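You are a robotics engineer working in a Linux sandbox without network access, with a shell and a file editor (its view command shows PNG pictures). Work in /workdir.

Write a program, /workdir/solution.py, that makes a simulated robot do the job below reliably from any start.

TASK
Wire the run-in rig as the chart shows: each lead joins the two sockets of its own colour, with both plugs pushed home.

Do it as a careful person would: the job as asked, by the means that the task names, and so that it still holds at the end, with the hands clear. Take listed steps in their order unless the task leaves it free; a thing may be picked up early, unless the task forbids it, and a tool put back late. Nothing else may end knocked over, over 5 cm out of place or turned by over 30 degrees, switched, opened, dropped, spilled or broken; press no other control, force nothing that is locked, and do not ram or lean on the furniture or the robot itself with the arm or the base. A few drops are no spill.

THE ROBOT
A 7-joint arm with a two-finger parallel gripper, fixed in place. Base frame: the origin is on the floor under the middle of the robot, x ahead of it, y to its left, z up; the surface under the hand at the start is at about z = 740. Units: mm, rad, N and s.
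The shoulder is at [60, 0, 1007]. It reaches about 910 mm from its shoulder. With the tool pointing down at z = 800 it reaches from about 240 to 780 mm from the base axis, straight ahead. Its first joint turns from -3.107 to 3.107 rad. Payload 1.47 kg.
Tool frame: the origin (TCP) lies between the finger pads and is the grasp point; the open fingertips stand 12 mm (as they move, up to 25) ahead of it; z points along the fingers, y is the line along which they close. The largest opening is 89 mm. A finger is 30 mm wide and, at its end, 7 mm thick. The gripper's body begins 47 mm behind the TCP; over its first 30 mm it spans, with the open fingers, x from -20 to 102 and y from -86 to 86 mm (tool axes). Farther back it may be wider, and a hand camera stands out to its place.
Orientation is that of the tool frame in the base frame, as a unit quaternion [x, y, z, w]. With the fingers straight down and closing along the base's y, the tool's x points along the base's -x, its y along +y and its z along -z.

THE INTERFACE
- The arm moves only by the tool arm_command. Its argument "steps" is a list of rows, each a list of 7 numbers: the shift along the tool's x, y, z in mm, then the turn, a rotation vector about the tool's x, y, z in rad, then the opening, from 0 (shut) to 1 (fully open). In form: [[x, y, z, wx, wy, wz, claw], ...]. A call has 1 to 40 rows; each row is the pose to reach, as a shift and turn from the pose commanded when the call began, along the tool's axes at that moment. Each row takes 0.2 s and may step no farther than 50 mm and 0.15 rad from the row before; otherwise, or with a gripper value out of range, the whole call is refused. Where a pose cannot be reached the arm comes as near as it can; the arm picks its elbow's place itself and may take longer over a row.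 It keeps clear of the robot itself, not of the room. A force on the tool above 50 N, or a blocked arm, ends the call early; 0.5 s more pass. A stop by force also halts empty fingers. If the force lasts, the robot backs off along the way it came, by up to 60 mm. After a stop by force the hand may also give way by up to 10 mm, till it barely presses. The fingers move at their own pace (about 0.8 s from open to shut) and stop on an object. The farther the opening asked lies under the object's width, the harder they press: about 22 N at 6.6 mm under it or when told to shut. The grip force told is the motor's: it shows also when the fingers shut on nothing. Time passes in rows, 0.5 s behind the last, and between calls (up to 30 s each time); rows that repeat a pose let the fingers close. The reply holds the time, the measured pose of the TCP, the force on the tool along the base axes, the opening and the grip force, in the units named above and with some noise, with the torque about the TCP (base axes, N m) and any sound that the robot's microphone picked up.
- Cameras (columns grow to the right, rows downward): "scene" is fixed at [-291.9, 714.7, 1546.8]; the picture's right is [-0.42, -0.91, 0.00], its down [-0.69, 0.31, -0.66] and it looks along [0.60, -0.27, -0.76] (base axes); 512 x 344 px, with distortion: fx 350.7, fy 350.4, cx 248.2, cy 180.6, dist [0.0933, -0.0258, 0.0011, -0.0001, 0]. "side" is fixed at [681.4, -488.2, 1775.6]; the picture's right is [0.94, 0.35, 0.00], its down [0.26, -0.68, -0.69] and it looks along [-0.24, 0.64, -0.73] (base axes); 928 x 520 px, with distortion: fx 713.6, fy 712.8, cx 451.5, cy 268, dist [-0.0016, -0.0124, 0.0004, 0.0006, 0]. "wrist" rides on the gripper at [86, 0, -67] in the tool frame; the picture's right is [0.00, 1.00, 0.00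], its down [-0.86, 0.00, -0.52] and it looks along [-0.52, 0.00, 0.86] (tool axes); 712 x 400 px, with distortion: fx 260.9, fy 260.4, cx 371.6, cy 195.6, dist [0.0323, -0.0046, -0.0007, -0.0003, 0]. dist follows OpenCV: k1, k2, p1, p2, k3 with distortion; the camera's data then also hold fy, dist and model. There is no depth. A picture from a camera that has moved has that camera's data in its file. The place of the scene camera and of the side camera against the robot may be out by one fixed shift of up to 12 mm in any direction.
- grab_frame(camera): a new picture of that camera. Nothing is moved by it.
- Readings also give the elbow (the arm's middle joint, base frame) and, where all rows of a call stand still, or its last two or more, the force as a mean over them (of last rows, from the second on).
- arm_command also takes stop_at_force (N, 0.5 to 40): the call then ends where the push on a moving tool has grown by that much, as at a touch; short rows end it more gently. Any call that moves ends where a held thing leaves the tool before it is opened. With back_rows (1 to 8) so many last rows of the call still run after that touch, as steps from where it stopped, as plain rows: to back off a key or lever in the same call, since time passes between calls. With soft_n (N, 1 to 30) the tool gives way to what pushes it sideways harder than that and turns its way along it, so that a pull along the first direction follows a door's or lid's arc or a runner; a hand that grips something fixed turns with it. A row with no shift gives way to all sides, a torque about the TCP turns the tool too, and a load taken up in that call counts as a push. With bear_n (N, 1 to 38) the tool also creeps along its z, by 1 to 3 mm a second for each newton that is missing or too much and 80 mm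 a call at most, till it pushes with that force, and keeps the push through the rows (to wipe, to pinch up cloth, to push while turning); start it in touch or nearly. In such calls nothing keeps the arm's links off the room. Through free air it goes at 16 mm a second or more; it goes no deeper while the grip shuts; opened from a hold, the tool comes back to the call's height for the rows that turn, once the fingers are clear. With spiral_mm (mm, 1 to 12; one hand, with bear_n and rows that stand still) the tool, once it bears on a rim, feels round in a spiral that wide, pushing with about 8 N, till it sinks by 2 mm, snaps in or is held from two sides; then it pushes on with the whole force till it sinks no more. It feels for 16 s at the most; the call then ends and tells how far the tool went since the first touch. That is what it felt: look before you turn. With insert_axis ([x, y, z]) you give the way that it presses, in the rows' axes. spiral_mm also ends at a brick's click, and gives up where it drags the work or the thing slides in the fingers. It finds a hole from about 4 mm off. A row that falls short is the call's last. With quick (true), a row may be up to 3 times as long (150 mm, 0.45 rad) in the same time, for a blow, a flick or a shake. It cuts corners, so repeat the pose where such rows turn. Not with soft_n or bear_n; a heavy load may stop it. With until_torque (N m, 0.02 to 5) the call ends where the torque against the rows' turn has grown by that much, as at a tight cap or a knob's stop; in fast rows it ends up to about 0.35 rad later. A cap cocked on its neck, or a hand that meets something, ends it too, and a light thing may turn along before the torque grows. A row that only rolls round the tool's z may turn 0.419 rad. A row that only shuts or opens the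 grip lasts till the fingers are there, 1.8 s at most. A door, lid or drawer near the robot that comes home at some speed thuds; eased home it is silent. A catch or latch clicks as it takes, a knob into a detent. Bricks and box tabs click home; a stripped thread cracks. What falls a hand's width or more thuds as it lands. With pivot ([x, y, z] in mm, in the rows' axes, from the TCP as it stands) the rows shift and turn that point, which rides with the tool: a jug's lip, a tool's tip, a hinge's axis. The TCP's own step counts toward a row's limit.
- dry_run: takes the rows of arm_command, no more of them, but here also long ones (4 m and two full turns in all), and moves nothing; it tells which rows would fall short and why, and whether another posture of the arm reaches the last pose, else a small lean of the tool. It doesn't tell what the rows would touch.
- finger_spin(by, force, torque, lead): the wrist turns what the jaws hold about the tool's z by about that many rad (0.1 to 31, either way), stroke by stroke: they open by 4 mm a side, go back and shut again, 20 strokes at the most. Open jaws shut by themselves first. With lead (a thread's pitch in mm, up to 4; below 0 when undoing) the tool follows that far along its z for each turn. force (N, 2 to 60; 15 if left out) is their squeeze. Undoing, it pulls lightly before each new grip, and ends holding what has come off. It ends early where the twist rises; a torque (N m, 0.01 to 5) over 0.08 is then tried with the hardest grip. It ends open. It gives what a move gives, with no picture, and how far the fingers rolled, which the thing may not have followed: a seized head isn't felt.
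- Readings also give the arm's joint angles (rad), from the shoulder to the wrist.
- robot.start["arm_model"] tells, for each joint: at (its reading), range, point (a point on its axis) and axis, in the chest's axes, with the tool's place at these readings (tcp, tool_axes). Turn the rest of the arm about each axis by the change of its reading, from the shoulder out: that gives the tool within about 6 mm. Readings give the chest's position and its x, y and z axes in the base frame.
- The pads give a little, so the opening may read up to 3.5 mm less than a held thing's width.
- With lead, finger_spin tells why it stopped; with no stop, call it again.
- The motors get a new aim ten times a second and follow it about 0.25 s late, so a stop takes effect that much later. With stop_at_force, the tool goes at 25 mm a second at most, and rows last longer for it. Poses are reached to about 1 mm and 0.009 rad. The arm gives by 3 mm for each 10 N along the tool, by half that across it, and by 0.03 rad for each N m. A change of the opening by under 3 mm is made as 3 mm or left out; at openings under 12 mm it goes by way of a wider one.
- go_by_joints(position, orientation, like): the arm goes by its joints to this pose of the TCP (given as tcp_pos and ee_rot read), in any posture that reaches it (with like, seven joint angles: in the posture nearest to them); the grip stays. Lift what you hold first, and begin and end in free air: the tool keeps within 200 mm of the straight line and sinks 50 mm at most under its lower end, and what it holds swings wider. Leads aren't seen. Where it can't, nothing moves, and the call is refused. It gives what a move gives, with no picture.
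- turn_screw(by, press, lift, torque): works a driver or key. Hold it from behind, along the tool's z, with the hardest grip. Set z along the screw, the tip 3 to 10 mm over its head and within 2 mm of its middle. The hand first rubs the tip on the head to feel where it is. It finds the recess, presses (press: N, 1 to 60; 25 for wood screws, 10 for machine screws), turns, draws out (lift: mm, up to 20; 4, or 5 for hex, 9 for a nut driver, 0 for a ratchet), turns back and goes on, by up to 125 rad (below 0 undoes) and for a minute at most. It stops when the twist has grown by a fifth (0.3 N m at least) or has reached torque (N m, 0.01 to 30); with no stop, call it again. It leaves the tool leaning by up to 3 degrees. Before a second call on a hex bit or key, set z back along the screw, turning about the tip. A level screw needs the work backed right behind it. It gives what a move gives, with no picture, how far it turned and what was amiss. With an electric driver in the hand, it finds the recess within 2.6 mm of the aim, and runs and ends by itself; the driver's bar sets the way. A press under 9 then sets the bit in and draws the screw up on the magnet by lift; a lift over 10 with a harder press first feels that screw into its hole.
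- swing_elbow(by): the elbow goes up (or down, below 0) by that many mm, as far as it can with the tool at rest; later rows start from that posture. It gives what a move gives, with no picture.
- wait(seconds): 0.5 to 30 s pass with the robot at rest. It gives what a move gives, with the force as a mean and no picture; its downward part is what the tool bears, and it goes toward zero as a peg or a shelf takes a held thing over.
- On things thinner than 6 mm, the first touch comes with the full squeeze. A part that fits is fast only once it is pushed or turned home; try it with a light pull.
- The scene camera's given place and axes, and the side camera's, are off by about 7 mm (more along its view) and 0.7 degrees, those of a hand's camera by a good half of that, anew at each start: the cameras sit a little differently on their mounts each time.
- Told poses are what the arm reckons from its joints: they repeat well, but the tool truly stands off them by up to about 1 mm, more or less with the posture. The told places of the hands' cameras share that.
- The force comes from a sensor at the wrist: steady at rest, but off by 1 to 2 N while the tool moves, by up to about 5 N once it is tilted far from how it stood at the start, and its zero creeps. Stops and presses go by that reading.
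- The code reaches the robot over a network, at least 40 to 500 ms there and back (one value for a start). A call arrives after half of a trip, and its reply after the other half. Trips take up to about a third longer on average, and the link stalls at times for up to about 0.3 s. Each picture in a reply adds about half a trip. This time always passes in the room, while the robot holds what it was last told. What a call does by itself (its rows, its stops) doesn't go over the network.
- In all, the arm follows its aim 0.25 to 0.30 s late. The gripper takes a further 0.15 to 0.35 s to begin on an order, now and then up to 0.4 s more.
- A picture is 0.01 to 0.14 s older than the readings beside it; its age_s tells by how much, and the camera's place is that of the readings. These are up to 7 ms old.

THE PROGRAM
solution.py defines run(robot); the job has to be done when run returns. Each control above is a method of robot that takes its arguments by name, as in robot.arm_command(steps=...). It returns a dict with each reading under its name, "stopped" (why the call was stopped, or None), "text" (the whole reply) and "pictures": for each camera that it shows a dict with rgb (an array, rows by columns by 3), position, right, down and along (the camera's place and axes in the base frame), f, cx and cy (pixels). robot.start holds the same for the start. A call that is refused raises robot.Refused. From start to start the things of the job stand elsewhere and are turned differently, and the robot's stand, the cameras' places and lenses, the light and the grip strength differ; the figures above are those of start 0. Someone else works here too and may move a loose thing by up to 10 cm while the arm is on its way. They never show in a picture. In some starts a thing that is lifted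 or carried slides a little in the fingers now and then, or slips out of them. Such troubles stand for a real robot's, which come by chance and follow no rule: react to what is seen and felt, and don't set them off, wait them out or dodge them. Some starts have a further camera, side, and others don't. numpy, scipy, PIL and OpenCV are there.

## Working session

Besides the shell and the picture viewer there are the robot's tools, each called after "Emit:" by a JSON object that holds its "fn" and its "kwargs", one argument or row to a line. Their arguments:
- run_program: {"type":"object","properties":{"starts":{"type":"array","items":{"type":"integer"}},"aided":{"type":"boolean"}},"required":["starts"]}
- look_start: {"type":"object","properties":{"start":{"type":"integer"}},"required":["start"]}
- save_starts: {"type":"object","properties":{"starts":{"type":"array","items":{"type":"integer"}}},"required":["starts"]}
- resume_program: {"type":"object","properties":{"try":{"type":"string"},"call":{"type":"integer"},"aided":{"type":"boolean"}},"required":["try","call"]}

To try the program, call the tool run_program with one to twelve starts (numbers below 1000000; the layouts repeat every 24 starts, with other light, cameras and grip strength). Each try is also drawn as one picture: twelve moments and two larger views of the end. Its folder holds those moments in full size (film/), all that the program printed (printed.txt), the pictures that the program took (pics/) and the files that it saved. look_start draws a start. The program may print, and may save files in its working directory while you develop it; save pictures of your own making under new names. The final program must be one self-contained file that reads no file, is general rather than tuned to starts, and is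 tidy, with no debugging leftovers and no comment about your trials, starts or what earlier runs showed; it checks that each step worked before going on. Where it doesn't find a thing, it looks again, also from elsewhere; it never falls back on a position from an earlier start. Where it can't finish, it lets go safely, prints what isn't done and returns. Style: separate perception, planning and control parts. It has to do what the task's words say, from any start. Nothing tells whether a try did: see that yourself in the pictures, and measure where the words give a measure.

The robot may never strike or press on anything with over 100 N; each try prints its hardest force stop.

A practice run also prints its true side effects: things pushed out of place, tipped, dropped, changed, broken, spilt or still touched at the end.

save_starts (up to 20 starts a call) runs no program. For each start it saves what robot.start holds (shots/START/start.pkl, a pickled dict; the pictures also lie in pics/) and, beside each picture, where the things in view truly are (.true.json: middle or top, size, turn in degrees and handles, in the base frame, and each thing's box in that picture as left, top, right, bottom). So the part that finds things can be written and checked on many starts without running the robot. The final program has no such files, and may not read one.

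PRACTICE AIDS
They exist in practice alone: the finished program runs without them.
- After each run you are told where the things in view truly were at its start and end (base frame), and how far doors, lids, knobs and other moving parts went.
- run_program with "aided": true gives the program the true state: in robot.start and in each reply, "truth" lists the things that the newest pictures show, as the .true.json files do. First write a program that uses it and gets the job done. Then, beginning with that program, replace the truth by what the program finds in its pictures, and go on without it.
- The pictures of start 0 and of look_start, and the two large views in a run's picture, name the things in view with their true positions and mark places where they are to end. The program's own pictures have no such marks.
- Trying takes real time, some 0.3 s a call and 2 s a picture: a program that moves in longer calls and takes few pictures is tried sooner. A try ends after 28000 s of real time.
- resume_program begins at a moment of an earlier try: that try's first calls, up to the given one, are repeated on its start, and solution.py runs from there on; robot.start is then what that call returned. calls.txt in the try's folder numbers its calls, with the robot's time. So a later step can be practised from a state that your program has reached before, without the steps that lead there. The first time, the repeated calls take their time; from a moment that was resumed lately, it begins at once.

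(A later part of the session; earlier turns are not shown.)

```bash
cd /workdir && cp -r parts tmp/parts_034 && wc -l parts/* && cat build.sh && cat parts/p0_head.py
```

```text
  148 parts/p0_head.py
  715 parts/p1_see.py
  421 parts/p2_plan.py
  533 parts/p3_do.py
   78 parts/p9_dev.py
 1895 total
#!/bin/sh
cd /workdir
if [ "$1" = dev ]; then cat parts/p0_head.py parts/p1_see.py parts/p2_plan.py parts/p3_do.py parts/p9_dev.py > solution.py
else cat parts/p0_head.py parts/p1_see.py parts/p2_plan.py parts/p3_do.py > solution.py; fi
python3 -m py_compile solution.py && wc -l solution.py
"""Wires the run-in rig: every lead is plugged into the two sockets of its own colour.

Perception  finds the socket row, calibrates the hand camera on it and fits a plug model to pictures.
Planning    chooses the next plug, its socket, a free grip and a posture of the arm.
Control     picks, carries, lines up, pushes home and checks each plug.
Units are mm, rad and N; places are in the base frame unless a name says otherwise.
"""
import functools
import itertools

import cv2
import numpy as np
from scipy import ndimage
from scipy.optimize import least_squares
from scipy.spatial import cKDTree
from scipy.spatial.transform import Rotation

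UP = np.array([0.0, 0.0, 1.0])
COLOURS = ("red", "black", "yellow", "green", "blue")
NOMINAL_BENCH_Z = 740.0

# The rig in its own frame: x into the socket face, y to the left, z up from the bench.
SOCKETS = (("red", 241), ("black", 204), ("red", 126), ("black", 89), ("yellow", -9),
           ("green", -46), ("blue", -83), ("yellow", -167), ("green", -204), ("blue", -241))
SOCKET_HEIGHT = 46.2
DISC_RADIUS = 10.5
RIG_BOXES = (((0, 72), (-266, 312), (0, 60)),
             ((69, 240), (-270, 314), (0, 128)),
             ((85, 240), (-262, -145), (0, 182)),
             ((220, 450), (-240, 240), (0, 270)))

# A plug in its own frame: x along the pin, from the middle of its length.
PIN_TIP, BODY_FRONT, BODY_REAR, BOOT_END = 30.0, 12.0, -18.0, -30.0
BODY_HALF, PIN_RADIUS, CORD_RADIUS = 6.5, 2.0, 2.2
PIN_LENGTH = PIN_TIP - BODY_FRONT
CORD_LENGTH = 290.0

MAX_OPENING = 88.8


# ======================================================================== geometry

def unit(v):
    return np.asarray(v, float) / np.linalg.norm(v)


def turn(rotvec):
    return cv2.Rodrigues(np.array(rotvec, float))[0]


def rotvec_of(matrix):
    return Rotation.from_matrix(matrix).as_rotvec()


def level(heading):
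    return np.array([np.cos(heading), np.sin(heading), 0.0])


def heading_of(v):
    return float(np.arctan2(v[1], v[0]))


def wrap(angle):
    return (angle + np.pi) % (2 * np.pi) - np.pi


def grid(*values):
    return np.stack(np.meshgrid(*values, indexing="ij"), -1).reshape(-1, len(values)).astype(float)


def corners(box):
    return grid(*box)


def box_distance(points, box):
    """Distance of points from an axis-parallel box; negative inside it."""
    low, high = np.array(box, float).T
    excess = np.maximum(low - points, points - high)
    return np.linalg.norm(np.maximum(excess, 0), axis=-1) + np.minimum(excess.max(-1), 0)


class Pose:
    """A frame: its origin p and its axes as the columns of R."""

    def __init__(self, p, R):
        self.p, self.R = np.array(p, float), np.array(R, float)

    @classmethod
    def lying(cls, p, heading):
        return cls(p, turn(heading * UP))

    @property
    def heading(self):
        return heading_of(self.R[:, 0])

    def __mul__(self, other):
        return Pose(self.p + self.R @ other.p, self.R @ other.R)

    def inverse(self):
        return Pose(-self.R.T @ self.p, self.R.T)

    def to_base(self, points):
        return np.asarray(points, float) @ self.R.T + self.p

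    def to_local(self, points):
        return (np.asarray(points, float) - self.p) @ self.R

    def shifted(self, shift):
        return Pose(self.p + shift, self.R)

    def at_height(self, z):
        return Pose([self.p[0], self.p[1], z], self.R)

    def nudged(self, step):
        """Moved by a shift and a rotation vector in its own axes."""
        return self * Pose(step[:3], turn(step[3:6]))

    def step_to(self, other):
        """The shift and rotation vector, in its own axes, that lead to another pose."""
        return np.r_[self.to_local(other.p), rotvec_of(self.R.T @ other.R)]

    def near(self, other, distance, angle):
        step = self.step_to(other)
        return np.linalg.norm(step[:3]) < distance and np.linalg.norm(step[3:]) < angle


def tool_pose(p, heading, lean=0.0, roll=0.0):
    """The hand pointing down with its camera looking along heading; lean tips the fingers that way."""
    forward = level(heading)
    axes = np.column_stack([-forward, np.cross(UP, forward), -UP])
    return Pose(p, axes @ turn([0, -lean, 0]) @ turn([roll, 0, 0]))


def finger_reach(opening):
    """How far the fingertips stand ahead of the TCP."""
    return float(np.interp(opening, [0, 26, 44, 66, 89], [25.6, 25.4, 23.8, 19.5, 12.0]))


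def hand_boxes(opening):
    """Boxes in the tool frame that enclose the hand, the two fingertips first."""
    half, tip = opening / 2, finger_reach(opening)
    steps = ((15.3, 7.5, 0, 21), (16, 12.5, 21, 39), (18, 22, 39, 50), (20, 28, 50, 60), (20, 36, 60, 75))
    fingers = [((-x, x), tuple(sorted((side * half, side * (half + y)))), (tip - far, tip - near))
               for x, y, near, far in steps for side in (-1, 1)]
    return fingers + [((-20, 34), (-58, 58), (-77, -50)), ((-65, 45), (-62, 62), (-220, -77)),
                      ((66, 102), (-18, 18), (-95, -47))]
```

```bash
cd /workdir && cat parts/p2_plan.py
```

```text
# ======================================================================== planning

GRIP_OPENING = 26.0
BODY_WIDTHS, CORD_WIDTHS = (10.8, 19.0), (0.6, 10.5)     # that the shut fingers may read
USUAL_SETBACK = 8.0      # of the TCP behind the middle of a plug
HOVER_HEIGHT = 70.0      # of the hand over a grip, where it looks at the plug
CARRY_HEIGHT = 100.0     # of the TCP over the bench
TRAVEL_HEIGHT = 215.0    # of the TCP over the bench, where no loop of cord reaches the fingers
LANE = -95.0             # the hand travels at least this far in front of the face
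DRAG_LIFT = 18.0         # of a cord by which a plug is drawn along
STAND_OFF = 24.0         # of the pin from the face, where plug and hole are both in sight
LEANS = np.radians([0, 6, 12, 22])
CROWDED = 7.0            # the crowding from which room is made for a grip
HOPELESS = 20.0          # the cost from which a grip is not tried
MOST_CLEARINGS = 5       # so often may a plug be pulled out again to make room

# Places to look from, in the rig's frame: TCP, then heading, lean and roll in degrees.
CALIBRATION_STATIONS = (((-155, 20, 310), (0, 0, 0)), ((-110, 220, 160), (0, 0, -20)), ((-95, 120, 120), (-30, 0, 0)),
                        ((-85, 0, 160), (0, 20, 0)), ((-50, -46, 85), (0, 0, 0)), ((-120, -200, 160), (-10, 0, 15)))
SPARE_STATIONS = tuple(((-75, y, 140), (y / 30, 0, 0)) for y in range(-260, 261, 130))
SEARCH_STATIONS = tuple(((x, y, z), (y / 30, lean, 0))
                        for x, z, lean in ((-140, 190, 0), (-20, 160, -22)) for y in range(-390, 391, 130))


class Kinematics:
    """Joint angles for poses of the tool, from the told model of the arm."""

    def __init__(self, start):
        model = start["arm_model"]
        chest = Pose(start["chest position"], np.transpose(start["chest axes"]))
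        self.rest = np.array(model["at"], float)
        self.points = chest.to_base(model["point"])
        self.axes = np.array([unit(chest.R @ axis) for axis in model["axis"]])
        self.tool = chest * Pose(model["tcp"], np.transpose(model["tool_axes"]))
        self.shoulder = self.points[0]
        self.low, self.high = np.transpose(model["range"]) + np.array([[0.06], [-0.06]])
        self.low[[0, 2, 3, 4]], self.high[[0, 2, 4]] = (-1.95, -1.3, 0.75, -1.1), (1.95, 1.3, 1.1)

    def forward(self, joints):
        pose = Pose(np.zeros(3), np.eye(3))
        for point, axis, angle in zip(self.points, self.axes, joints - self.rest):
            rotation = turn(axis * angle)
            pose = pose * Pose(point - rotation @ point, rotation)
        return pose * self.tool

    def distance(self, place):
        return float(np.linalg.norm((place - self.shoulder)[:2]))

    def postures(self, pose):
        """The joint angles that reach a pose with the elbow up: two sets near the stop of the wrist's roll."""
        def errors(joints):
            return np.r_[self.forward(joints).step_to(pose) * [1, 1, 1, 300, 300, 300], joints[2], joints[4]]

        azimuth = heading_of(pose.p - self.shoulder)
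        roll = wrap(azimuth - pose.heading)
        postures = []
        for last in {roll, roll - 2 * np.pi * np.sign(roll)} if abs(roll) > 2.3 else {roll}:
            guess = self.plain_posture(azimuth, last)
            fit = least_squares(errors, guess, bounds=(self.low, self.high), max_nfev=30, ftol=1e-3)
            if np.linalg.norm(fit.fun[:6]) < 0.5:
                postures.append(fit.x)
        return postures

    def plain_posture(self, azimuth, roll):
        return np.clip([azimuth, 0.4, 0, 1.8, 0, 1.0, roll], self.low + 0.01, self.high - 0.01)

    def eased(self, pose, posture):
        """A pose and posture at the same place that keep the wrist's roll farther from its stop."""
        azimuth, roll = heading_of(pose.p - self.shoulder), np.clip(posture[6], -2.2, 2.2)
        return tool_pose(pose.p, azimuth - roll), self.plain_posture(azimuth, roll)

    @staticmethod
    def connected(first, second):
        """Whether the hand gets from one posture to the other by the shorter turn, with the elbow not swung round."""
        return abs((second - first) @ [1, 0, 1, 0, 0, 0, -1]) < 2.6 and abs(first[2]) < 1.6 and abs(first[0]) < 2.6

    def effort(self, posture, present):
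        return 0.5 * posture[2] ** 2 + (0 if self.connected(present, posture) else 0.5)

    def best_posture(self, pose, present, direct=False):
        """The easiest posture for a pose, or None; with direct, only one that needs no full turn of the wrist."""
        postures = [posture for posture in self.postures(pose) if not direct or self.connected(present, posture)]
        return min(postures, key=lambda posture: self.effort(posture, present), default=None)


@functools.lru_cache(maxsize=None)
def hand_points(opening):
    return np.concatenate([grid(*(np.linspace(low, high, 3) for low, high in box)) for box in hand_boxes(opening)])


def hand_clearance(tool, opening, spheres):
    """The least distance of the hand, with the slot between its fingers, from rows of centre and radius."""
    if not len(spheres):
        return np.inf
    local, half = tool.to_local(spheres[:, :3]), opening / 2 + 7
    slot = ((-15, 15), (-half, half), (-50, finger_reach(opening)))
    return min(np.min(box_distance(local, box) - spheres[:, 3]) for box in hand_boxes(opening) + [slot])


def plug_spheres(poses):
    along = np.array([[x, 0, 0] for x in (-28, -21, -13, -3, 7, 16, 22, 28)], float)
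    radii = [3.3, 4.7, 7, 7, 7, 2, 2, 2]
    return np.array([np.c_[pose.to_base(along), radii] for pose in poses]).reshape(-1, 4)


def cord_spheres(rig, socket):
    """Where the cord of a seated plug is likely to hang, up to the middle of the lead's loop."""
    span = SOCKETS[sum(rig.sockets_of(SOCKETS[socket][0])) - socket][1] - SOCKETS[socket][1]
    radius, lengths = abs(span) / 2, np.arange(8, CORD_LENGTH / 2 + 8, 11)
    straight = np.minimum(lengths, (CORD_LENGTH - np.pi * radius) / 2)
    angles = (lengths - straight) / radius
    points = np.c_[BOOT_END - straight - radius * np.sin(angles), span / 2 * (1 - np.cos(angles)),
                   -40 * ramp(lengths, 0, 130) ** 1.5]
    return np.c_[rig.seat(socket).to_base(points), 3 + lengths / 12]


class Grip:
    """A way to take hold of a lead whose plug has its middle at centre.

    spot: where the fingers close, at the level that the lead lies on, heading as the hand does;
    part: "body" if the plug can go in as it is held, else "end" or "cord";
    gap: of the fingertips over the spot; widths: the least and most that the shut fingers may read;
    crowding: the share of the cost that comes from other leads.
    """

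    def __init__(self, centre, spot, part="body", backwards=False, opening=GRIP_OPENING):
        self.centre, self.part, self.backwards, self.opening = centre, part, backwards, opening
        self.spot, self.setback = spot.nudged([0, 0, 0, 0, 0, np.pi * backwards]), np.linalg.norm((centre - spot.p)[:2])
        self.gap, self.widths = (0.8, CORD_WIDTHS) if part == "cord" else (1.5, BODY_WIDTHS)
        self.cost, self.crowding, self.least_lean = 0.0, 0.0, 0.0

    def leans(self):
        """The leans of the hand at which the fingertips still reach well down the sides of the body."""
        return LEANS[self.gap + (self.setback * (self.part != "cord") + 5) * np.sin(LEANS) < 9.5]

    def tool(self, lean=0.0):
        """The pose of the hand that has its fingertips on the spot."""
        tool = tool_pose(np.zeros(3), self.spot.heading, lean)
        tips = self.spot.p + (self.gap + 15 * np.sin(lean)) * UP
        return tool.shifted(tips - finger_reach(self.opening) * tool.R[:, 2])


class Pick:
    """A grip with the hand's pose and posture for it.

    direct: the plug can go straight to its socket; ready: the hand already hovers over the grip.
    """

    def __init__(self, grip, tool, posture, direct, ready, cost):
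        self.grip, self.tool, self.posture = grip, tool, posture
        self.direct, self.ready, self.cost = direct, ready, cost


class Planner:
    """Chooses what to do next, and how, from what is known of the bench.

    favoured is the colour of a lead for which room was made; it is wired before the others.
    """

    def __init__(self, kinematics, bench):
        self.kinematics, self.bench = kinematics, bench
        self.failed_grips, self.failed_sockets = [], []
        self.favoured, self.clearings = None, 0

    def station(self, place, angles, joints):
        """A pose to look from, given in the rig's frame and turned a little if the arm gets there more easily so."""
        rig, kinematics, options = self.bench.rig, self.kinematics, []
        heading, lean, roll = np.radians(angles)
        for swing in (0, -0.2, 0.2, -0.45, 0.45):
            pose = tool_pose(rig.frame.to_base(place), rig.heading + heading + swing, lean, roll)
            for posture in kinematics.postures(pose):
                options.append((abs(swing) + kinematics.effort(posture, joints), pose))
        return min(options, key=lambda option: option[0])[1] if options else None

    def in_lane(self, pose, height):
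        """The pose drawn back to the lane in front of the rig, at a height over the bench."""
        rig = self.bench.rig
        ahead = max(rig.frame.to_local(pose.p)[0] - LANE, 0)
        return pose.shifted(-ahead * rig.inward).at_height(rig.bench_z + height)

    def overhead(self, pose):
        """The pose raised to the height for travel, at a distance from the shoulder that suits the arm."""
        outward, distance = unit((pose.p - self.kinematics.shoulder) * [1, 1, 0]), self.kinematics.distance(pose.p)
        height = max(pose.p[2], self.bench.rig.bench_z + TRAVEL_HEIGHT)
        return pose.shifted((np.clip(distance, 450, 660) - distance) * outward).at_height(height)

    def clears_rig(self, tool, opening, margin=2.0):
        return self.bench.rig.clearance(tool.to_base(hand_points(round(opening)))).min() > margin

    def blocking(self, tool, opening, sockets, loop_cost=4.0):
        """The cost of having the hand here while these sockets are taken: by a plug, its stiff cord end or its loop."""
        rig, cost = self.bench.rig, 0.0
        for socket in sockets:
            if np.linalg.norm(rig.holes[socket] - tool.p) < 260:
                cord = cord_spheres(rig, socket)
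                cost += (20 * ramp(hand_clearance(tool, opening, plug_spheres([rig.seat(socket)])), 3, 1)
                         + 5 * ramp(hand_clearance(tool, opening, cord[:3]), 2, -3)
                         + loop_cost * ramp(hand_clearance(tool, opening, cord[3:]), 3, -12))
        return cost

    def usual_grip(self, plug_pose):
        spot = Pose.lying(plug_pose.p, plug_pose.heading).at_height(self.bench.rig.bench_z)
        return Grip(plug_pose.p, spot.nudged([-USUAL_SETBACK, 0, 0, 0, 0, 0]))

    def weigh_cords(self, plug, grip):
        """Notes the cost of cords that lie or hang where the fingers go; a shallow grip stays above those beside."""
        length, sides = np.arange(-16, 17, 2), np.outer([-1, 1], np.arange(9, grip.opening / 2 + 9, 2)).ravel()
        others, seated = set(COLOURS) - {plug.colour}, self.bench.seated_colours()
        strips = grip.spot.to_base(grid(length, sides, [CORD_RADIUS]))
        beside, foreign = plug.cords_at(strips, set(COLOURS)), plug.cords_at(strips, others)
        across = plug.cords_at(grip.spot.to_base(grid(length, (-4, 0, 4), [4 if grip.part == "cord" else 15])), others)
        hanging = plug.cords_at(grip.spot.to_base(grid(length, np.r_[sides, -4, 0, 4], (18, 34))), others & seated)
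        shallow = max(beside, hanging) > 0.5 and grip.part != "cord"
        if shallow:
            grip.gap = 5.3
            grip.crowding += 1 + 0.3 * max(grip.setback - USUAL_SETBACK, 0)
        if max(foreign, across, hanging) > 0.5:
            grip.widths = (grip.widths[0], min(grip.widths[1], 16.0))
        grip.crowding += 4 * beside * (not shallow) + 6 * across + 1.5 * hanging

    def rated(self, grips, obstacles):
        """Those grips that keep clear of the rig, the cheapest first once obstacles and past failures are counted."""
        clear = []
        for grip in grips:
            leans = (lean for lean in grip.leans() if self.clears_rig(grip.tool(lean), grip.opening))
            grip.least_lean = next(leans, None)
            if grip.least_lean is not None:
                tool = grip.tool(grip.least_lean)
                grip.crowding += (10 * ramp(hand_clearance(tool, grip.opening, obstacles), 1.5, -1)
                                  + self.blocking(tool, grip.opening, self.bench.seated, 1.5)
                                  + sum(2 * grip.spot.near(other, 9, 0.3) + 1.5 * grip.spot.near(other, 25, np.inf)
                                        for other in self.failed_grips))
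                grip.cost += 0.4 * (grip.opening < GRIP_OPENING) + 5 * grip.least_lean + grip.crowding
                clear.append(grip)
        return sorted(clear, key=lambda grip: grip.cost)

    def grips_for(self, plug):
        """The ways to take a plug that lies on the bench, by its body or by the cord behind it."""
        floor = Pose.lying(plug.pose.p, plug.pose.heading).at_height(self.bench.rig.bench_z)
        spots = [(floor.nudged([-setback, 0, 0, 0, 0, 0]), cost, part) for setback, cost, part in
                 ((USUAL_SETBACK, 0, "body"), (15, 0.9, "body"), (22, 2.5, "body"), (-5, 5, "end"))]
        spots += [(pose.at_height(floor.p[2]), 6 + 0.4 * k, "cord") for k, pose in enumerate(plug.cord[1:10:2])]
        under_loop = any(np.linalg.norm(plug.pose.p - place) < 10 for place in self.bench.under_loops)
        grips = []
        for (spot, cost, part), backwards, opening in itertools.product(spots, (False, True), (GRIP_OPENING, 21.0)):
            grip = Grip(plug.pose.p, spot, "end" if backwards and part == "body" else part, backwards, opening)
            grip.cost = max(cost, 3) + 3 if backwards else cost
            grip.crowding = 9.0 * (under_loop and part != "cord")
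            self.weigh_cords(plug, grip)
            grips.append(grip)
        return self.rated(grips, plug_spheres([other.pose for other in self.bench.loose if other is not plug]))

    def grips_in_space(self, colour, leads):
        """The ways to take a lead near its loose end, wherever that hangs, given the points of all leads."""
        bench, own = self.bench, leads[colour]
        anchors = bench.anchors(colour)
        for anchor in anchors:
            own = own[np.linalg.norm(own - anchor - 30 * bench.rig.inward, axis=1) > 45]
        if not len(own):
            return []
        others = np.concatenate([points for name, points in leads.items() if name != colour])
        end, pieces = loose_end(own)
        grips = []
        for (piece, clearness), backwards in itertools.product(pieces, (False, True)):
            spot = piece.at_height(max(piece.p[2] - 11, bench.rig.bench_z))
            grip = Grip(end, spot, "cord", backwards, 30.0)
            inside = box_distance(spot.to_local(others), ((-16, 16), (-22, 22), (0, 100))) < 0
            grip.widths, grip.crowding = (CORD_WIDTHS[0], BODY_WIDTHS[1]), 6 * ramp(np.sum(inside), 0, 25)
            grip.cost = (min(np.linalg.norm(piece.p - end) / 25, 8) + 8 * ramp(clearness, 0.5, 0.2) + backwards
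                         + sum(6 * ramp(np.linalg.norm(piece.p - anchor), 105, 35) for anchor in anchors))
            grips.append(grip)
        return self.rated(grips, [])

    def pairing_cost(self, plug, socket):
        """The cost of a lead's first plug going to this socket: a crossed cord, or the other plug dragged along."""
        rig, hole, cost = self.bench.rig, self.bench.rig.holes[socket], 0.0
        for twin in (other.pose.p for other in self.bench.loose_of(plug.colour) if other is not plug):
            rest = rig.holes[sum(rig.sockets_of(plug.colour)) - socket]
            side = (plug.pose.p - twin) @ rig.left
            cost += (3 * (side * (hole - rest) @ rig.left < 0) + 1 * (side * (hole - twin) @ rig.left < 0)
                     + max(np.linalg.norm(twin - hole) - CORD_LENGTH, 0) / 100)
        return cost

    def lifting_cost(self, plug, other):
        """The cost of taking a plug up while another lies loose on a lead that crosses over its own."""
        return max((ramp(np.linalg.norm(plug.pose.p - place), 200, 60)
                    * (1 + 7 * ramp(np.linalg.norm(other.pose.p - place), 150, 30))
                    for upper, lower, place in self.bench.crossings if (upper, lower) == (other.colour, plug.colour)),
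                   default=0.0)

    def urgency_cost(self, plug, grips, hand):
        """Why a plug should wait: it is crowded, doubtful or far.

        One that is awkward anyhow needs the room now.
        """
        awkward = min(grip.cost - grip.crowding for grip in grips)
        return (grips[0].cost - 1.3 * awkward + 3 * (1 - plug.trust) + np.linalg.norm(plug.pose.p - hand) / 700
                + max(self.kinematics.distance(plug.pose.p) - 715, 0) / 30
                + 2.5 * (len(self.bench.open_sockets(plug.colour)) - 1))

    def due_plugs(self):
        return self.bench.loose_of(self.favoured) if self.bench.open_sockets(self.favoured) else self.bench.loose

    def blocker_of(self, plug):
        """The socket to unplug for a loose plug: its lead would get between the fingers, or leaves no free grip."""
        if self.clearings == MOST_CLEARINGS:
            return None
        tool = self.usual_grip(plug.pose).tool()
        costs = {k: self.blocking(tool, GRIP_OPENING, [k]) for k in self.bench.seated if SOCKETS[k][0] != plug.colour}
        near = [k for k in costs if costs[k] > 1]
        blockers = [k for k in near if plug.under_loop({SOCKETS[k][0]}, np.arange(-9, 10, 2), (12, 20, 28))]
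        if near and not any(grip.part == "body" and grip.crowding < CROWDED for grip in self.grips_for(plug)):
            blockers = blockers or near
        return max(blockers, key=costs.get, default=None)

    def next_move(self, hand):
        """The plug and socket that begin the order in which the plugs are least in each other's way, or None."""
        bench = self.bench
        plugs, now, blocked = [], [], []
        for plug in self.due_plugs():
            grips = self.grips_for(plug)
            if grips and grips[0].cost < HOPELESS:
                plugs.append(plug)
                now.append(self.urgency_cost(plug, grips, hand))
                tool = self.usual_grip(plug.pose).tool()
                blocked.append([min(self.blocking(tool, GRIP_OPENING, [k]), 10) for k in range(len(SOCKETS))])
        under = [[self.lifting_cost(plug, other) for other in plugs] for plug in plugs]
        pairing = {(n, k): self.pairing_cost(plug, k)
                   for n, plug in enumerate(plugs) for k in bench.open_sockets(plug.colour)}

        def options(left, taken):
            for (n, k), pair in pairing.items():
                if n in left and k not in taken:
                    first = all(SOCKETS[other][0] != plugs[n].colour for other in taken)
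                    cost = pair * first + sum(blocked[n][other] for other in taken) + sum(under[n][m] for m in left)
                    yield cost + rest(left - {n}, taken | {k}), n, k

        @functools.lru_cache(maxsize=None)
        def rest(left, taken):
            return min((cost for cost, _, _ in options(left, taken)), default=0.0)

        moves = [(cost + now[n] + 2 * self.failed_sockets.count(k), n, k)
                 for cost, n, k in options(frozenset(range(len(plugs))), frozenset())]
        return (plugs[min(moves)[1]], min(moves)[2]) if moves else None

    def plan_pick(self, grips, socket, joints, loyalty=0.0):
        """The best of these grips on a plug that is bound for a socket, as a pick; None if none will do.

        loyalty is the cost of a pick over which the hand does not yet hover.
        """
        rig, kinematics, best = self.bench.rig, self.kinematics, None
        below = kinematics.forward(joints).shifted(-HOVER_HEIGHT * UP)

        @functools.lru_cache(maxsize=None)
        def at_socket(lean):
            return kinematics.postures(tool_pose(rig.seat(socket).p + 20 * UP, rig.heading, lean))

        for grip in grips:
            if grip.cost >= (HOPELESS if best is None else min(best.cost, HOPELESS)):
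                break
            for lean in (lean for lean in grip.leans() if lean >= grip.least_lean):
                tool = grip.tool(lean)
                postures = kinematics.postures(tool) if self.clears_rig(tool, grip.opening) else []
                for posture in postures:
                    onward = [other for other in at_socket(lean) if kinematics.connected(posture, other)]
                    direct = bool(onward) and grip.part == "body"
                    ready = kinematics.connected(joints, posture) and below.near(tool, 25, 0.3)
                    cost = grip.cost + 5 * (lean - grip.least_lean) + loyalty * (not ready)
                    cost += kinematics.effort(posture, joints)
                    cost += kinematics.effort(onward[0], posture) if direct else 3.5 * (grip.part == "body")
                    if best is None or cost < best.cost:
                        best = Pick(grip, tool, posture, direct, ready, cost)
                if postures:
                    break
        return best

    def tether_cost(self, anchor, tether, start, end, hand):
        """The cost of taking a plug from start to end while its lead is anchored: a taut cord, or one crossed."""
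        before, after = (np.array([start, end]) - anchor) @ self.bench.rig.left
        return max(np.linalg.norm(hand - anchor) - tether, 0) / 6 + 2.5 * ramp(after * np.sign(before), 50, 10)

    def plan_set_down(self, colour, tool, held, joints, dragged):
        """The hand's pose that lays a plug on a free spot, from where it is easily picked up again.

        held is the plug's pose in the tool frame; a dragged plug trails behind the hand on its cord.
        """
        bench, rig = self.bench, self.bench.rig
        here = (tool * held).p
        anchors, first = bench.anchors(colour), None if colour == self.favoured else self.favoured
        tether = 0.85 * (CORD_LENGTH - BOOT_END - np.linalg.norm((here - tool.p)[:2])) if dragged else 185
        headings, targets = np.radians([0, -30, 30, -65, 65]), []
        for x, y, heading in grid(np.arange(-200, -79, 20), np.arange(-400, 401, 20), headings):
            spot = Pose.lying(rig.frame.to_base([x, y, BODY_HALF]), rig.heading + heading)
            target, distance = spot * held.inverse(), np.linalg.norm((spot.p - here)[:2])
            if distance < 260 and rig.frame.to_local(target.p)[0] > -235:
                cost = (abs(heading) + distance / 120 + max(x + 100, 0) / 20
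                        + sum(self.tether_cost(anchor, tether, here, spot.p, target.p) for anchor in anchors)
                        + max(self.kinematics.distance(spot.p) - 660, 0) / 20
                        + max(430 - self.kinematics.distance(target.p), 0) / 40
                        + 3 * sum(np.linalg.norm(spot.p - other.p) < 30 for other in self.failed_grips)
                        + sum(6 * ramp(np.linalg.norm(spot.p - plug.pose.p), 170, 60) for plug in bench.loose_of(first))
                        + 4 * dragged * abs(wrap(heading_of(tool.p - target.p) - spot.heading)))
                targets.append((cost, spot, target))
        area = grid(np.arange(-36, 37, 3), np.arange(-24, 25, 3), [0])
        neighbours = plug_spheres([other.pose for other in bench.loose])
        taken = bench.seated.union(bench.open_sockets(first))

        def crowding(spot, target):
            hands = [self.usual_grip(spot).tool(), target] + [tool.nudged(tool.step_to(target) / 2)] * dragged
            return (50 * bench.clutter(spot.to_base(area), colour).mean()
                    + 5 * (hand_clearance(target, 40, neighbours) < 3)
                    + sum(self.blocking(hand, GRIP_OPENING, taken) for hand in hands))

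        targets = [(cost + crowding(spot, target), target)
                   for cost, spot, target in sorted(targets, key=lambda entry: entry[0])[:300]]
        for _, target in sorted(targets, key=lambda entry: entry[0])[:60]:
            if self.clears_rig(target, GRIP_OPENING) and self.kinematics.best_posture(target, joints, True) is not None:
                return target
        return None
```

```bash
cd /workdir && cat parts/p3_do.py
```

```text
# ======================================================================== control

DOUBTFUL_GAP = 0.6       # a plug that shows farther out than this is pushed again
HOME_TOLERANCE = 1.3     # one that still shows farther out than this after the push is not home
SAG = 0.5                # of the tip of a held plug


class Setback(Exception):
    """A step did not work; the job goes on from a fresh look."""


class Arm:
    """Moves the hand and keeps its readings."""

    def __init__(self, robot):
        self.robot = robot
        self.kinematics = Kinematics(robot.start)
        self.snaps = 0
        self.note(robot.start)
        self.aim, self.claw = self.pose, min(self.opening / MAX_OPENING, 1.0)

    def note(self, reply):
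        self.pose = Pose(reply["tcp_pos"], Rotation.from_quat(reply["ee_rot"]).as_matrix())
        self.joints = np.array(reply["joint angles"], float)
        self.opening, self.force = reply["opening"], np.array(reply["contact_force"], float)
        self.stopped = bool(reply.get("stopped"))
        self.snaps += "snap" in str(reply.get("heard"))

    def move(self, *waypoints, opening=None, rest=1, stride=45.0, guard=None, pushing=False):
        """Goes straight from waypoint to waypoint; False if it was stopped or fell short.

        guard is the growth of force that stops it; with pushing it need not arrive, and keeps up the push.
        """
        if opening is not None:
            self.claw = opening / MAX_OPENING
        path, last = [], self.aim
        for waypoint in waypoints:
            step = last.step_to(waypoint)
            count = int(np.ceil(max(np.linalg.norm(step[:3]) / stride, np.linalg.norm(step[3:]) / 0.13, 1)))
            path += [last.nudged(step * min(k / count, 1)) for k in range(1, count + rest + 1)]
            last = waypoint
        options = {} if guard is None else {"stop_at_force": guard}
        for first in range(0, len(path), 20):
            part = path[first:first + 20]
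            rows = [self.aim.step_to(pose).tolist() + [self.claw] for pose in part]
            self.note(self.robot.arm_command(steps=rows, **options))
            self.aim = part[-1]
            if self.stopped or not (pushing or self.aim.near(self.pose, 4, 0.05)):
                self.aim = Pose(self.pose.p, self.aim.R) if self.aim.near(self.pose, np.inf, 0.015) else self.pose
                return False
            if not pushing:
                self.aim = Pose((self.aim.p + self.pose.p) / 2, self.aim.R)
        return True

    def set_fingers(self, opening):
        self.move(self.aim, opening=opening, rest=3, pushing=True)

    def grip(self, least, most):
        """Shuts the fingers in small steps, so that nothing is wedged; True if they hold a width in this range."""
        pose, force = self.pose, self.force
        for opening in np.arange(19, max(least - 3.5, 5), -3.3):
            self.move(self.aim, opening=opening, rest=0, pushing=True)
            if np.linalg.norm(self.force - force) > 8 or not pose.near(self.pose, 3, 0.05):
                return False
        if least < self.opening < most + 1.5:
            self.set_fingers(0)
        return self.claw == 0 and least < self.opening < most

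    def relax(self):
        """Ends a push by aiming at where the hand is."""
        self.move(Pose(self.pose.p, self.aim.R), pushing=True)

    def feel_for_hole(self, direction):
        """Bears lightly in a direction and feels round in a spiral until the tip sinks."""
        self.note(self.robot.arm_command(steps=[[0.0] * 6 + [self.claw]] * 6, bear_n=10, spiral_mm=5,
                                         insert_axis=(self.aim.R.T @ direction).tolist()))
        self.aim = self.pose

    def go_by_joints(self, pose, posture):
        try:
            reply = self.robot.go_by_joints(position=pose.p.tolist(), like=posture.tolist(),
                                            orientation=Rotation.from_matrix(pose.R).as_quat().tolist())
        except self.robot.Refused:
            return False
        self.note(reply)
        arrived = self.pose.near(pose, 4, 0.05)
        self.aim = pose if arrived else self.pose
        return arrived

    def picture(self):
        return self.robot.grab_frame(camera="wrist")["pictures"]["wrist"]


class Wiring:
    """The job, step by step, each step checked before the next."""

    MOST_MOVES, MOST_DRAWS, MOST_RESEATS = 60, 8, 8

    def __init__(self, robot):
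        self.arm, self.bench = Arm(robot), Bench()
        self.kinematics = self.arm.kinematics
        self.planner = Planner(self.kinematics, self.bench)
        self.first_view = self.bench.view_of(robot.start["pictures"]["wrist"], self.arm.pose, self.arm.opening)
        self.searched, self.reseated, self.home, self.draws = {}, [], set(), 0

    # ---------------------------------------------------------------- getting about and looking

    def look(self):
        return self.bench.view_of(self.arm.picture(), self.arm.pose, self.arm.opening)

    def slacken(self):
        """Gives way to a cord that pulls the hand sideways."""
        arm = self.arm
        pull = arm.force * [1, 1, 0]
        if np.linalg.norm(pull) > 3:
            target = arm.aim.shifted(30 * unit(pull))
            if self.planner.clears_rig(target, arm.opening, 6):
                arm.move(target, guard=7)

    def rise(self, height):
        """Draws the hand straight up to a height or to the end of its reach; False if a cord keeps it down."""
        arm, z = self.arm, self.bench.rig.bench_z + height
        for guard in (8, 10, 13, 17, 21, 25):
            if arm.aim.p[2] > z - 8 or arm.move(arm.aim.at_height(z), guard=guard, rest=0) or not arm.stopped:
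                return True
            self.slacken()
            if arm.opening < 38:
                arm.set_fingers(arm.opening + 5)
        return arm.aim.p[2] > z - 30

    def travel(self, pose, opening, posture=None):
        """Takes the empty hand up, across and down to a pose, turning the wrist right round if it must."""
        arm, planner = self.arm, self.planner
        posture = self.kinematics.best_posture(pose, arm.joints) if posture is None else posture
        if posture is None or not planner.clears_rig(pose, opening):
            return False
        connected = self.kinematics.connected(arm.joints, posture)
        if connected and arm.aim.near(pose, 30, 0.4) and arm.move(pose, opening=opening, guard=8):
            return True
        if not self.rise(TRAVEL_HEIGHT):
            return False
        over = planner.overhead(pose)
        if not (connected and arm.move(over, opening=opening) and self.kinematics.connected(arm.joints, posture)):
            arm.move(planner.in_lane(planner.overhead(arm.aim), TRAVEL_HEIGHT), opening=opening)
            gate = planner.in_lane(over, TRAVEL_HEIGHT)
            turned = arm.go_by_joints(gate, posture) or arm.go_by_joints(*self.kinematics.eased(gate, posture))
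            if not (turned and arm.move(over)):
                return False
        return arm.move(pose)

    def look_from(self, place, angles):
        """A view from a place in the rig's frame; None if the hand cannot get there."""
        pose = self.planner.station(place, angles, self.arm.joints)
        return self.look() if pose is not None and self.travel(pose, MAX_OPENING) else None

    def find_rig(self):
        """Looks for the sockets from where the hand is, then from higher places all round."""
        arm, view = self.arm, self.first_view
        azimuth = heading_of(arm.pose.p - self.kinematics.shoulder)
        height = max(arm.pose.p[2], NOMINAL_BENCH_Z + 330)
        for swing in (0, 0.5, -0.5, 1.0, -1.0, 1.6, -1.6, None):
            self.bench.rig = find_rig(view)
            if self.bench.rig is not None or swing is None:
                break
            lookout = tool_pose(self.kinematics.shoulder + 400 * level(azimuth + swing), azimuth + swing - 0.3)
            arm.move(arm.aim.at_height(height), lookout.at_height(height), opening=MAX_OPENING)
            view = self.look()
        return self.bench.rig is not None

    def survey(self):
        """Calibrates the camera on the sockets from several places, and notes the plugs seen from there."""
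        bench, views, good_views, error = self.bench, [], 0, np.inf
        for station in CALIBRATION_STATIONS + SPARE_STATIONS:
            if station in SPARE_STATIONS and good_views >= 4 and error < 0.4:
                break
            view = self.look_from(*station)
            if view is None:
                continue
            if not views:
                bench.rig = find_rig(view) or bench.rig
                bench.colour = bench_colour_in(view, bench.rig)
                view.segment(bench.colour)
            views.append(view)
            bench.rig, bench.mount, counts, error = calibrate(views, bench.rig, bench.mount, 12)
            good_views = sum(count >= 3 for count in counts)
        for view in views:
            view.set_mount(bench.mount)
            bench.update(view)
        return good_views >= 2 and error < 1

    def search(self, colour):
        """Looks for plugs of a colour from the likeliest place not yet tried; False if none is left."""
        rig = self.bench.rig
        likely = np.array([-200, 1.2 * np.mean([SOCKETS[k][1] for k in rig.sockets_of(colour)]), 200])
        for station in sorted(SEARCH_STATIONS, key=lambda station: np.linalg.norm(station[0] - likely)):
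            if station not in self.searched:
                view = self.searched[station] = self.look_from(*station)
                if view is not None:
                    self.bench.update(view)
                    return True
        return False

    # ---------------------------------------------------------------- handling a plug

    def hover(self, pick):
        if not self.travel(pick.tool.shifted(HOVER_HEIGHT * UP), pick.grip.opening, pick.posture):
            self.planner.failed_grips.append(pick.grip.spot)
            raise Setback("could not get over a plug")

    def approach(self, plug, socket):
        """Hovers over a plug until a look from there confirms the pick.

        Returns the plug as seen then and the pick, which is None if room must be made first.
        """
        planner = self.planner
        pick = planner.plan_pick(planner.grips_for(plug), socket, self.arm.joints)
        for loyalty in (0.5, 2, 6, 12):
            if pick is None:
                break
            self.hover(pick)
            view, expected = self.look(), plug
            seen = self.bench.update(view, [plug.colour])
            plug = min(seen, key=lambda other: np.linalg.norm(other.pose.p - expected.pose.p), default=None)
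            if plug is None or np.linalg.norm(plug.pose.p - expected.pose.p) > 60:
                if pick.grip.part == "cord" and shows_cord(view, expected.colour, pick.grip.spot):
                    return expected, pick
                self.bench.forget(expected)
                self.bench.phantoms.append(expected.pose.p)
                raise Setback(f"a {expected.colour} plug is not where it was seen")
            if planner.blocker_of(plug) is not None:
                return plug, None
            pick = planner.plan_pick(planner.grips_for(plug), socket, self.arm.joints, loyalty)
            if pick is not None and pick.ready:
                return plug, pick
        planner.failed_grips += [grip.spot for grip in planner.grips_for(plug)]
        raise Setback(f"no way to grip a {plug.colour} plug")

    def grasp(self, colour, pick):
        """Closes the fingers on a plug or its cord; returns the plug's pose in the tool frame.

        A plug that lies rolled onto an edge is wider and higher; one held by its cord is taken to trail straight.
        """
        arm, grip = self.arm, pick.grip
        self.bench.disturb(colour, grip.spot.p)
        self.searched = {}
        arm.move(pick.tool.shifted(HOVER_HEIGHT * UP), pick.tool.shifted(50 * UP), opening=grip.opening, rest=0)
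        arm.move(pick.tool, guard=5, stride=8)
        if arm.pose.p[2] - pick.tool.p[2] + grip.gap < 7.5 and arm.grip(*grip.widths):
            heading = grip.spot.heading + np.pi * grip.backwards
            centre = np.r_[grip.centre[:2], grip.spot.p[2] + max(BODY_HALF, arm.opening / 2)]
            if grip.part == "cord":
                centre = grip.spot.p + grip.setback * level(heading) + BODY_HALF * UP
            return Pose(arm.pose.to_local(centre) * [1, 0, 1], pick.tool.R.T @ turn(heading * UP))
        self.planner.failed_grips.append(grip.spot)
        self.let_go(grip.opening)
        self.bench.update(self.look())
        raise Setback(f"missed a {colour} plug")

    def let_go(self, opening=GRIP_OPENING - 2):
        """Opens the fingers and draws them straight up."""
        self.arm.set_fingers(opening)
        self.rise(CARRY_HEIGHT + 15)

    def carry(self, *waypoints):
        """Moves what is held, gently enough to notice a cord that catches."""
        width = self.arm.opening
        arrived = self.arm.move(*waypoints, guard=7, rest=0)
        if self.arm.opening < 0.6 * width:
            self.let_go()
            self.bench.update(self.look())
            raise Setback("a plug slipped out of the fingers")
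        return arrived

    def lift(self, held):
        """Draws the held plug clear of the face and of seated plugs, and up to the lane."""
        arm, rig = self.arm, self.bench.rig
        tip = rig.frame.to_local((arm.pose * held).to_base([PIN_TIP, 0, 0]))
        raised = arm.aim.shifted(16 * UP - 4 * rig.inward)
        drawn = raised.shifted(-np.clip(tip[0] + 46, 0, 50) * rig.inward)
        up = drawn.at_height(rig.bench_z + CARRY_HEIGHT)
        return self.carry(raised, drawn, up, self.planner.in_lane(up, CARRY_HEIGHT))

    def lay_down(self):
        """Lowers the hand until it or what it holds touches the bench, lets go and looks at the place."""
        arm = self.arm
        self.slacken()
        lowest = arm.aim.to_base(hand_points(round(arm.opening)))[:, 2].min()
        arm.move(arm.aim.shifted((self.bench.rig.bench_z + 2 - lowest) * UP), guard=4, rest=0)
        self.let_go()
        self.bench.update(self.look())

    def set_down(self, colour, held, dragged=False):
        """Takes the held plug to a free spot, low over the bench if it is dragged by its cord, and lays it there."""
        arm, rig = self.arm, self.bench.rig
        height = arm.aim.p[2] + DRAG_LIFT if dragged else rig.bench_z + CARRY_HEIGHT
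        target = self.planner.plan_set_down(colour, arm.pose, held, arm.joints, dragged)
        if target is None:
            target = self.planner.in_lane(arm.aim.shifted(-50 * rig.inward), 0)
        self.carry(arm.aim.shifted(-4 * rig.inward).at_height(height), target.at_height(height))
        self.lay_down()

    def draw_out(self, colour):
        """Finds in space a lead whose plug does not lie open on the bench, and draws its end to a free spot."""
        leads = carve([view for view in self.searched.values() if view is not None], self.bench.rig)
        self.searched = {}
        grips = self.planner.grips_in_space(colour, leads)
        pick = self.planner.plan_pick(grips, self.bench.open_sockets(colour)[0], self.arm.joints)
        if pick is None:
            raise Setback(f"no way to take the {colour} lead")
        self.hover(pick)
        held = self.grasp(colour, pick)
        self.planner.failed_grips.append(pick.grip.spot)
        self.set_down(colour, held, dragged=True)

    # ---------------------------------------------------------------- plugging in

    def slid_along_sight(self, held, advance):
        """The held pose whose tip is so much farther ahead and yet shows at the same place in the picture."""
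        sight = held.to_base([PIN_TIP, 0, 0]) - self.first_view.tool.to_local(self.first_view.camera.p)
        return held.shifted(advance * sight / (sight @ held.R[:, 0]))

    def tool_for(self, held, hole, depth):
        """The hand's pose that holds a plug square to the face, with its tip this deep in the hole."""
        rig = self.bench.rig
        return Pose(hole + (depth - PIN_TIP) * rig.inward, rig.frame.R) * held.inverse()

    def depth_of(self, held, hole):
        return float(((self.arm.pose * held).to_base([PIN_TIP, 0, 0]) - hole) @ self.bench.rig.inward)

    def push_home(self, held, hole):
        """Pushes a plug whose pin is in the hole, harder if need be; True if it was heard to snap in."""
        snaps = self.arm.snaps
        for overtravel in (6.5, 11):
            self.arm.move(self.tool_for(held, hole, PIN_LENGTH + overtravel), stride=3, rest=2, guard=30, pushing=True)
            self.arm.relax()
            if self.arm.snaps > snaps:
                return True
        return False

    def enter(self, held, hole, feel):
        """Puts the pin a little way into the hole, with feel by a spiral; returns how deep it got."""
        self.carry(self.tool_for(held, hole, -3 if feel else -5))
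        if feel:
            self.arm.feel_for_hole(self.bench.rig.inward)
        else:
            self.arm.move(self.tool_for(held, hole, 6), stride=1.5, rest=2, pushing=True)
        return self.depth_of(held, hole)

    def insert(self, socket, held):
        """Brings the held plug to its socket and pushes it home; False if the pin did not get into the hole."""
        arm, rig = self.arm, self.bench.rig
        before = self.tool_for(held, rig.holes[socket], -STAND_OFF)
        if not self.carry(before.at_height(rig.bench_z + CARRY_HEIGHT), before):
            return False
        view = self.look()
        held, hole = refine_hold(view, SOCKETS[socket][0], held), find_hole(view, rig.holes[socket], rig)
        hole = (rig.holes[socket] if hole is None else hole) + SAG * UP
        if held is None or not self.planner.clears_rig(self.tool_for(held, hole, PIN_LENGTH - 6), arm.opening):
            return False
        for feel in (False, True, True):
            depth = self.enter(held, hole, feel)
            if depth > 3:
                felt = (arm.pose * held).to_base([PIN_TIP - depth, 0, 0])
                snapped = self.push_home(held, felt if feel else hole)
                depth = self.depth_of(held, hole)
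                if snapped or depth > 10:
                    return True
            held = self.slid_along_sight(held, np.clip(np.clip(depth, -1, 1.5) - depth, -6, 6))
            arm.move(self.tool_for(held, hole, -3), pushing=True)
        self.carry(self.tool_for(held, hole, -STAND_OFF))
        return False

    def look_at_sockets(self, left):
        return self.look_from((-35, left, CARRY_HEIGHT + 25), (0, 0, 0))

    def gap_at(self, socket, view):
        """How far a socket's plug stands out, or None; unless the view shows it home, also judged from either side."""
        rig = self.bench.rig
        gaps = [view and seat_gap(view, rig, socket)]
        if gaps[0] is None or gaps[0] > HOME_TOLERANCE:
            views = [self.look_at_sockets(SOCKETS[socket][1] + side) for side in (30, -30)]
            gaps += [seat_gap(view, rig, socket) for view in views if view is not None]
        gaps = [gap for gap in gaps if gap is not None]
        return float(np.median(gaps)) if gaps else None

    def grasp_in_socket(self, socket, gap):
        """Takes hold of a plug that stands out of its socket; returns its pose in the tool frame, or None."""
        arm, rig = self.arm, self.bench.rig
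        plug = rig.seat(socket).shifted(-gap * rig.inward)
        tool = tool_pose(plug.p - (USUAL_SETBACK + 1) * rig.inward + 20 * UP, rig.heading)
        if self.travel(tool.shifted(45 * UP), GRIP_OPENING - 2) and arm.move(tool, guard=5) and arm.grip(*BODY_WIDTHS):
            return arm.pose.inverse() * plug
        return None

    def give_up(self, socket, held):
        """Takes the held plug away from its socket and lays it down, to begin afresh."""
        self.planner.failed_sockets.append(socket)
        self.carry(self.planner.in_lane(self.arm.aim, CARRY_HEIGHT))
        self.set_down(SOCKETS[socket][0], held)

    def note_empty(self, socket):
        self.bench.seated.discard(socket)
        self.home.discard(socket)
        self.searched = {}

    def unplug(self, socket, held):
        """Draws the held plug out of its socket and lays it down; False if it did not come with the hand."""
        drawn = self.arm.move(self.tool_for(held, self.bench.rig.holes[socket], -STAND_OFF), stride=4, guard=30)
        if not drawn or self.arm.opening < BODY_WIDTHS[0]:
            return False
        self.note_empty(socket)
        self.give_up(socket, held)
        return True

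    def check_seat(self, socket, view):
        """Notes whether a socket's plug is home. One that stands out is pushed again, and pulled out if that fails."""
        self.home.discard(socket)
        gap, allowed, pushes = self.gap_at(socket, view), DOUBTFUL_GAP, 0
        while gap is not None and gap > allowed and self.reseated.count(socket) < self.MOST_RESEATS:
            self.reseated.append(socket)
            held = self.grasp_in_socket(socket, gap)
            if held is not None:
                if pushes != 2:
                    self.push_home(held, self.bench.rig.holes[socket])
                elif self.unplug(socket, held):
                    return
                allowed, pushes = HOME_TOLERANCE, pushes + 1
            self.let_go()
            gap = self.gap_at(socket, self.look())
        if gap is None:
            self.note_empty(socket)
        elif gap <= HOME_TOLERANCE:
            self.home.add(socket)

    def make_room(self, plug):
        """Unplugs the lead that hems in a loose plug and lays its end aside; that plug is then looked for afresh."""
        bench, planner = self.bench, self.planner
        socket = planner.blocker_of(plug)
        planner.favoured, planner.clearings = plug.colour, planner.clearings + 1
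        held = self.grasp_in_socket(socket, 0.0)
        if held is not None and self.unplug(socket, held):
            bench.loose = [other for other in bench.loose if other.colour != plug.colour]
            bench.phantoms, bench.under_loops, planner.failed_grips = [], [], []
        else:
            self.let_go()
            self.check_seat(socket, self.look())

    def wire(self, plug, socket):
        """Takes one plug to its socket, or else takes a step that makes this easier."""
        plug, pick = self.approach(plug, socket)
        if pick is None:
            return self.make_room(plug)
        held = self.grasp(plug.colour, pick)
        self.bench.forget(plug)
        if pick.grip.part == "cord":
            self.planner.failed_grips.append(pick.grip.spot)
            return self.set_down(plug.colour, held, dragged=True)
        if not self.lift(held):
            self.planner.failed_grips.append(pick.grip.spot)
            return self.lay_down()
        if not pick.direct:
            return self.set_down(plug.colour, held)
        if not self.insert(socket, held):
            return self.give_up(socket, held)
        self.let_go()
        view = self.look()
        self.bench.seated.add(socket)
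        self.bench.update(view)
        self.check_seat(socket, view)

    def inspect(self):
        """Looks at every seated plug once more, from the front; True if none has come out."""
        count = len(self.bench.seated)
        for group in ((7, 8, 9), (4, 5, 6), (2, 3), (0, 1)):
            view = self.look_at_sockets(np.mean([SOCKETS[socket][1] for socket in group]))
            for socket in self.bench.seated.intersection(group):
                self.check_seat(socket, view)
        return len(self.bench.seated) == count

    def choose(self):
        """The next plug and its socket, looking round for plugs as needed; None if no plug can be taken."""
        bench = self.bench
        while len(self.searched) < 2 and bench.unseen_colours():
            self.search(bench.unseen_colours()[0])
        move = self.planner.next_move(self.arm.pose.p)
        while move is None and bench.open_colours() and self.search(bench.open_colours()[0]):
            move = self.planner.next_move(self.arm.pose.p)
        return move

    def remedy(self):
        """Tries what may help when no plug can be taken; False if there is nothing to try."""
        planner, colours = self.planner, self.bench.open_colours()
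        hemmed_in = [plug for plug in planner.due_plugs() if planner.blocker_of(plug) is not None]
        if hemmed_in:
            self.make_room(hemmed_in[0])
        elif planner.favoured in colours:
            planner.favoured = None
        elif colours and self.draws < self.MOST_DRAWS:
            self.draws += 1
            self.draw_out(colours[self.draws % len(colours)])
        else:
            return False
        return True

    def work(self):
        """Wires plug after plug until all are seen to be seated, or nothing more helps."""
        for _ in range(self.MOST_MOVES):
            try:
                move = self.choose()
                if move is not None:
                    self.wire(*move)
                elif not self.remedy() and self.inspect():
                    break
            except (Setback, self.arm.robot.Refused, ValueError, cv2.error) as setback:
                print("Trying again:", setback)
                if self.arm.claw == 0:
                    self.lay_down()

    def do(self):
        """Does the job; returns what is left undone."""
        bench = self.bench
        if not (self.find_rig() and self.survey()):
            return ["the rig's sockets were not found, so no lead is plugged in"]
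        self.work()
        if self.rise(TRAVEL_HEIGHT):
            self.arm.move(self.planner.in_lane(self.arm.aim, TRAVEL_HEIGHT))
        return [f"{colour} socket {k + 1} of 10 has " + ("a plug that is not home" if k in bench.seated else "no plug")
                for k, (colour, _) in enumerate(SOCKETS) if k not in self.home]


def run(robot):
    undone = Wiring(robot).do()
    print("Not done: " + "; ".join(undone) if undone else "All ten plugs are home.")
```

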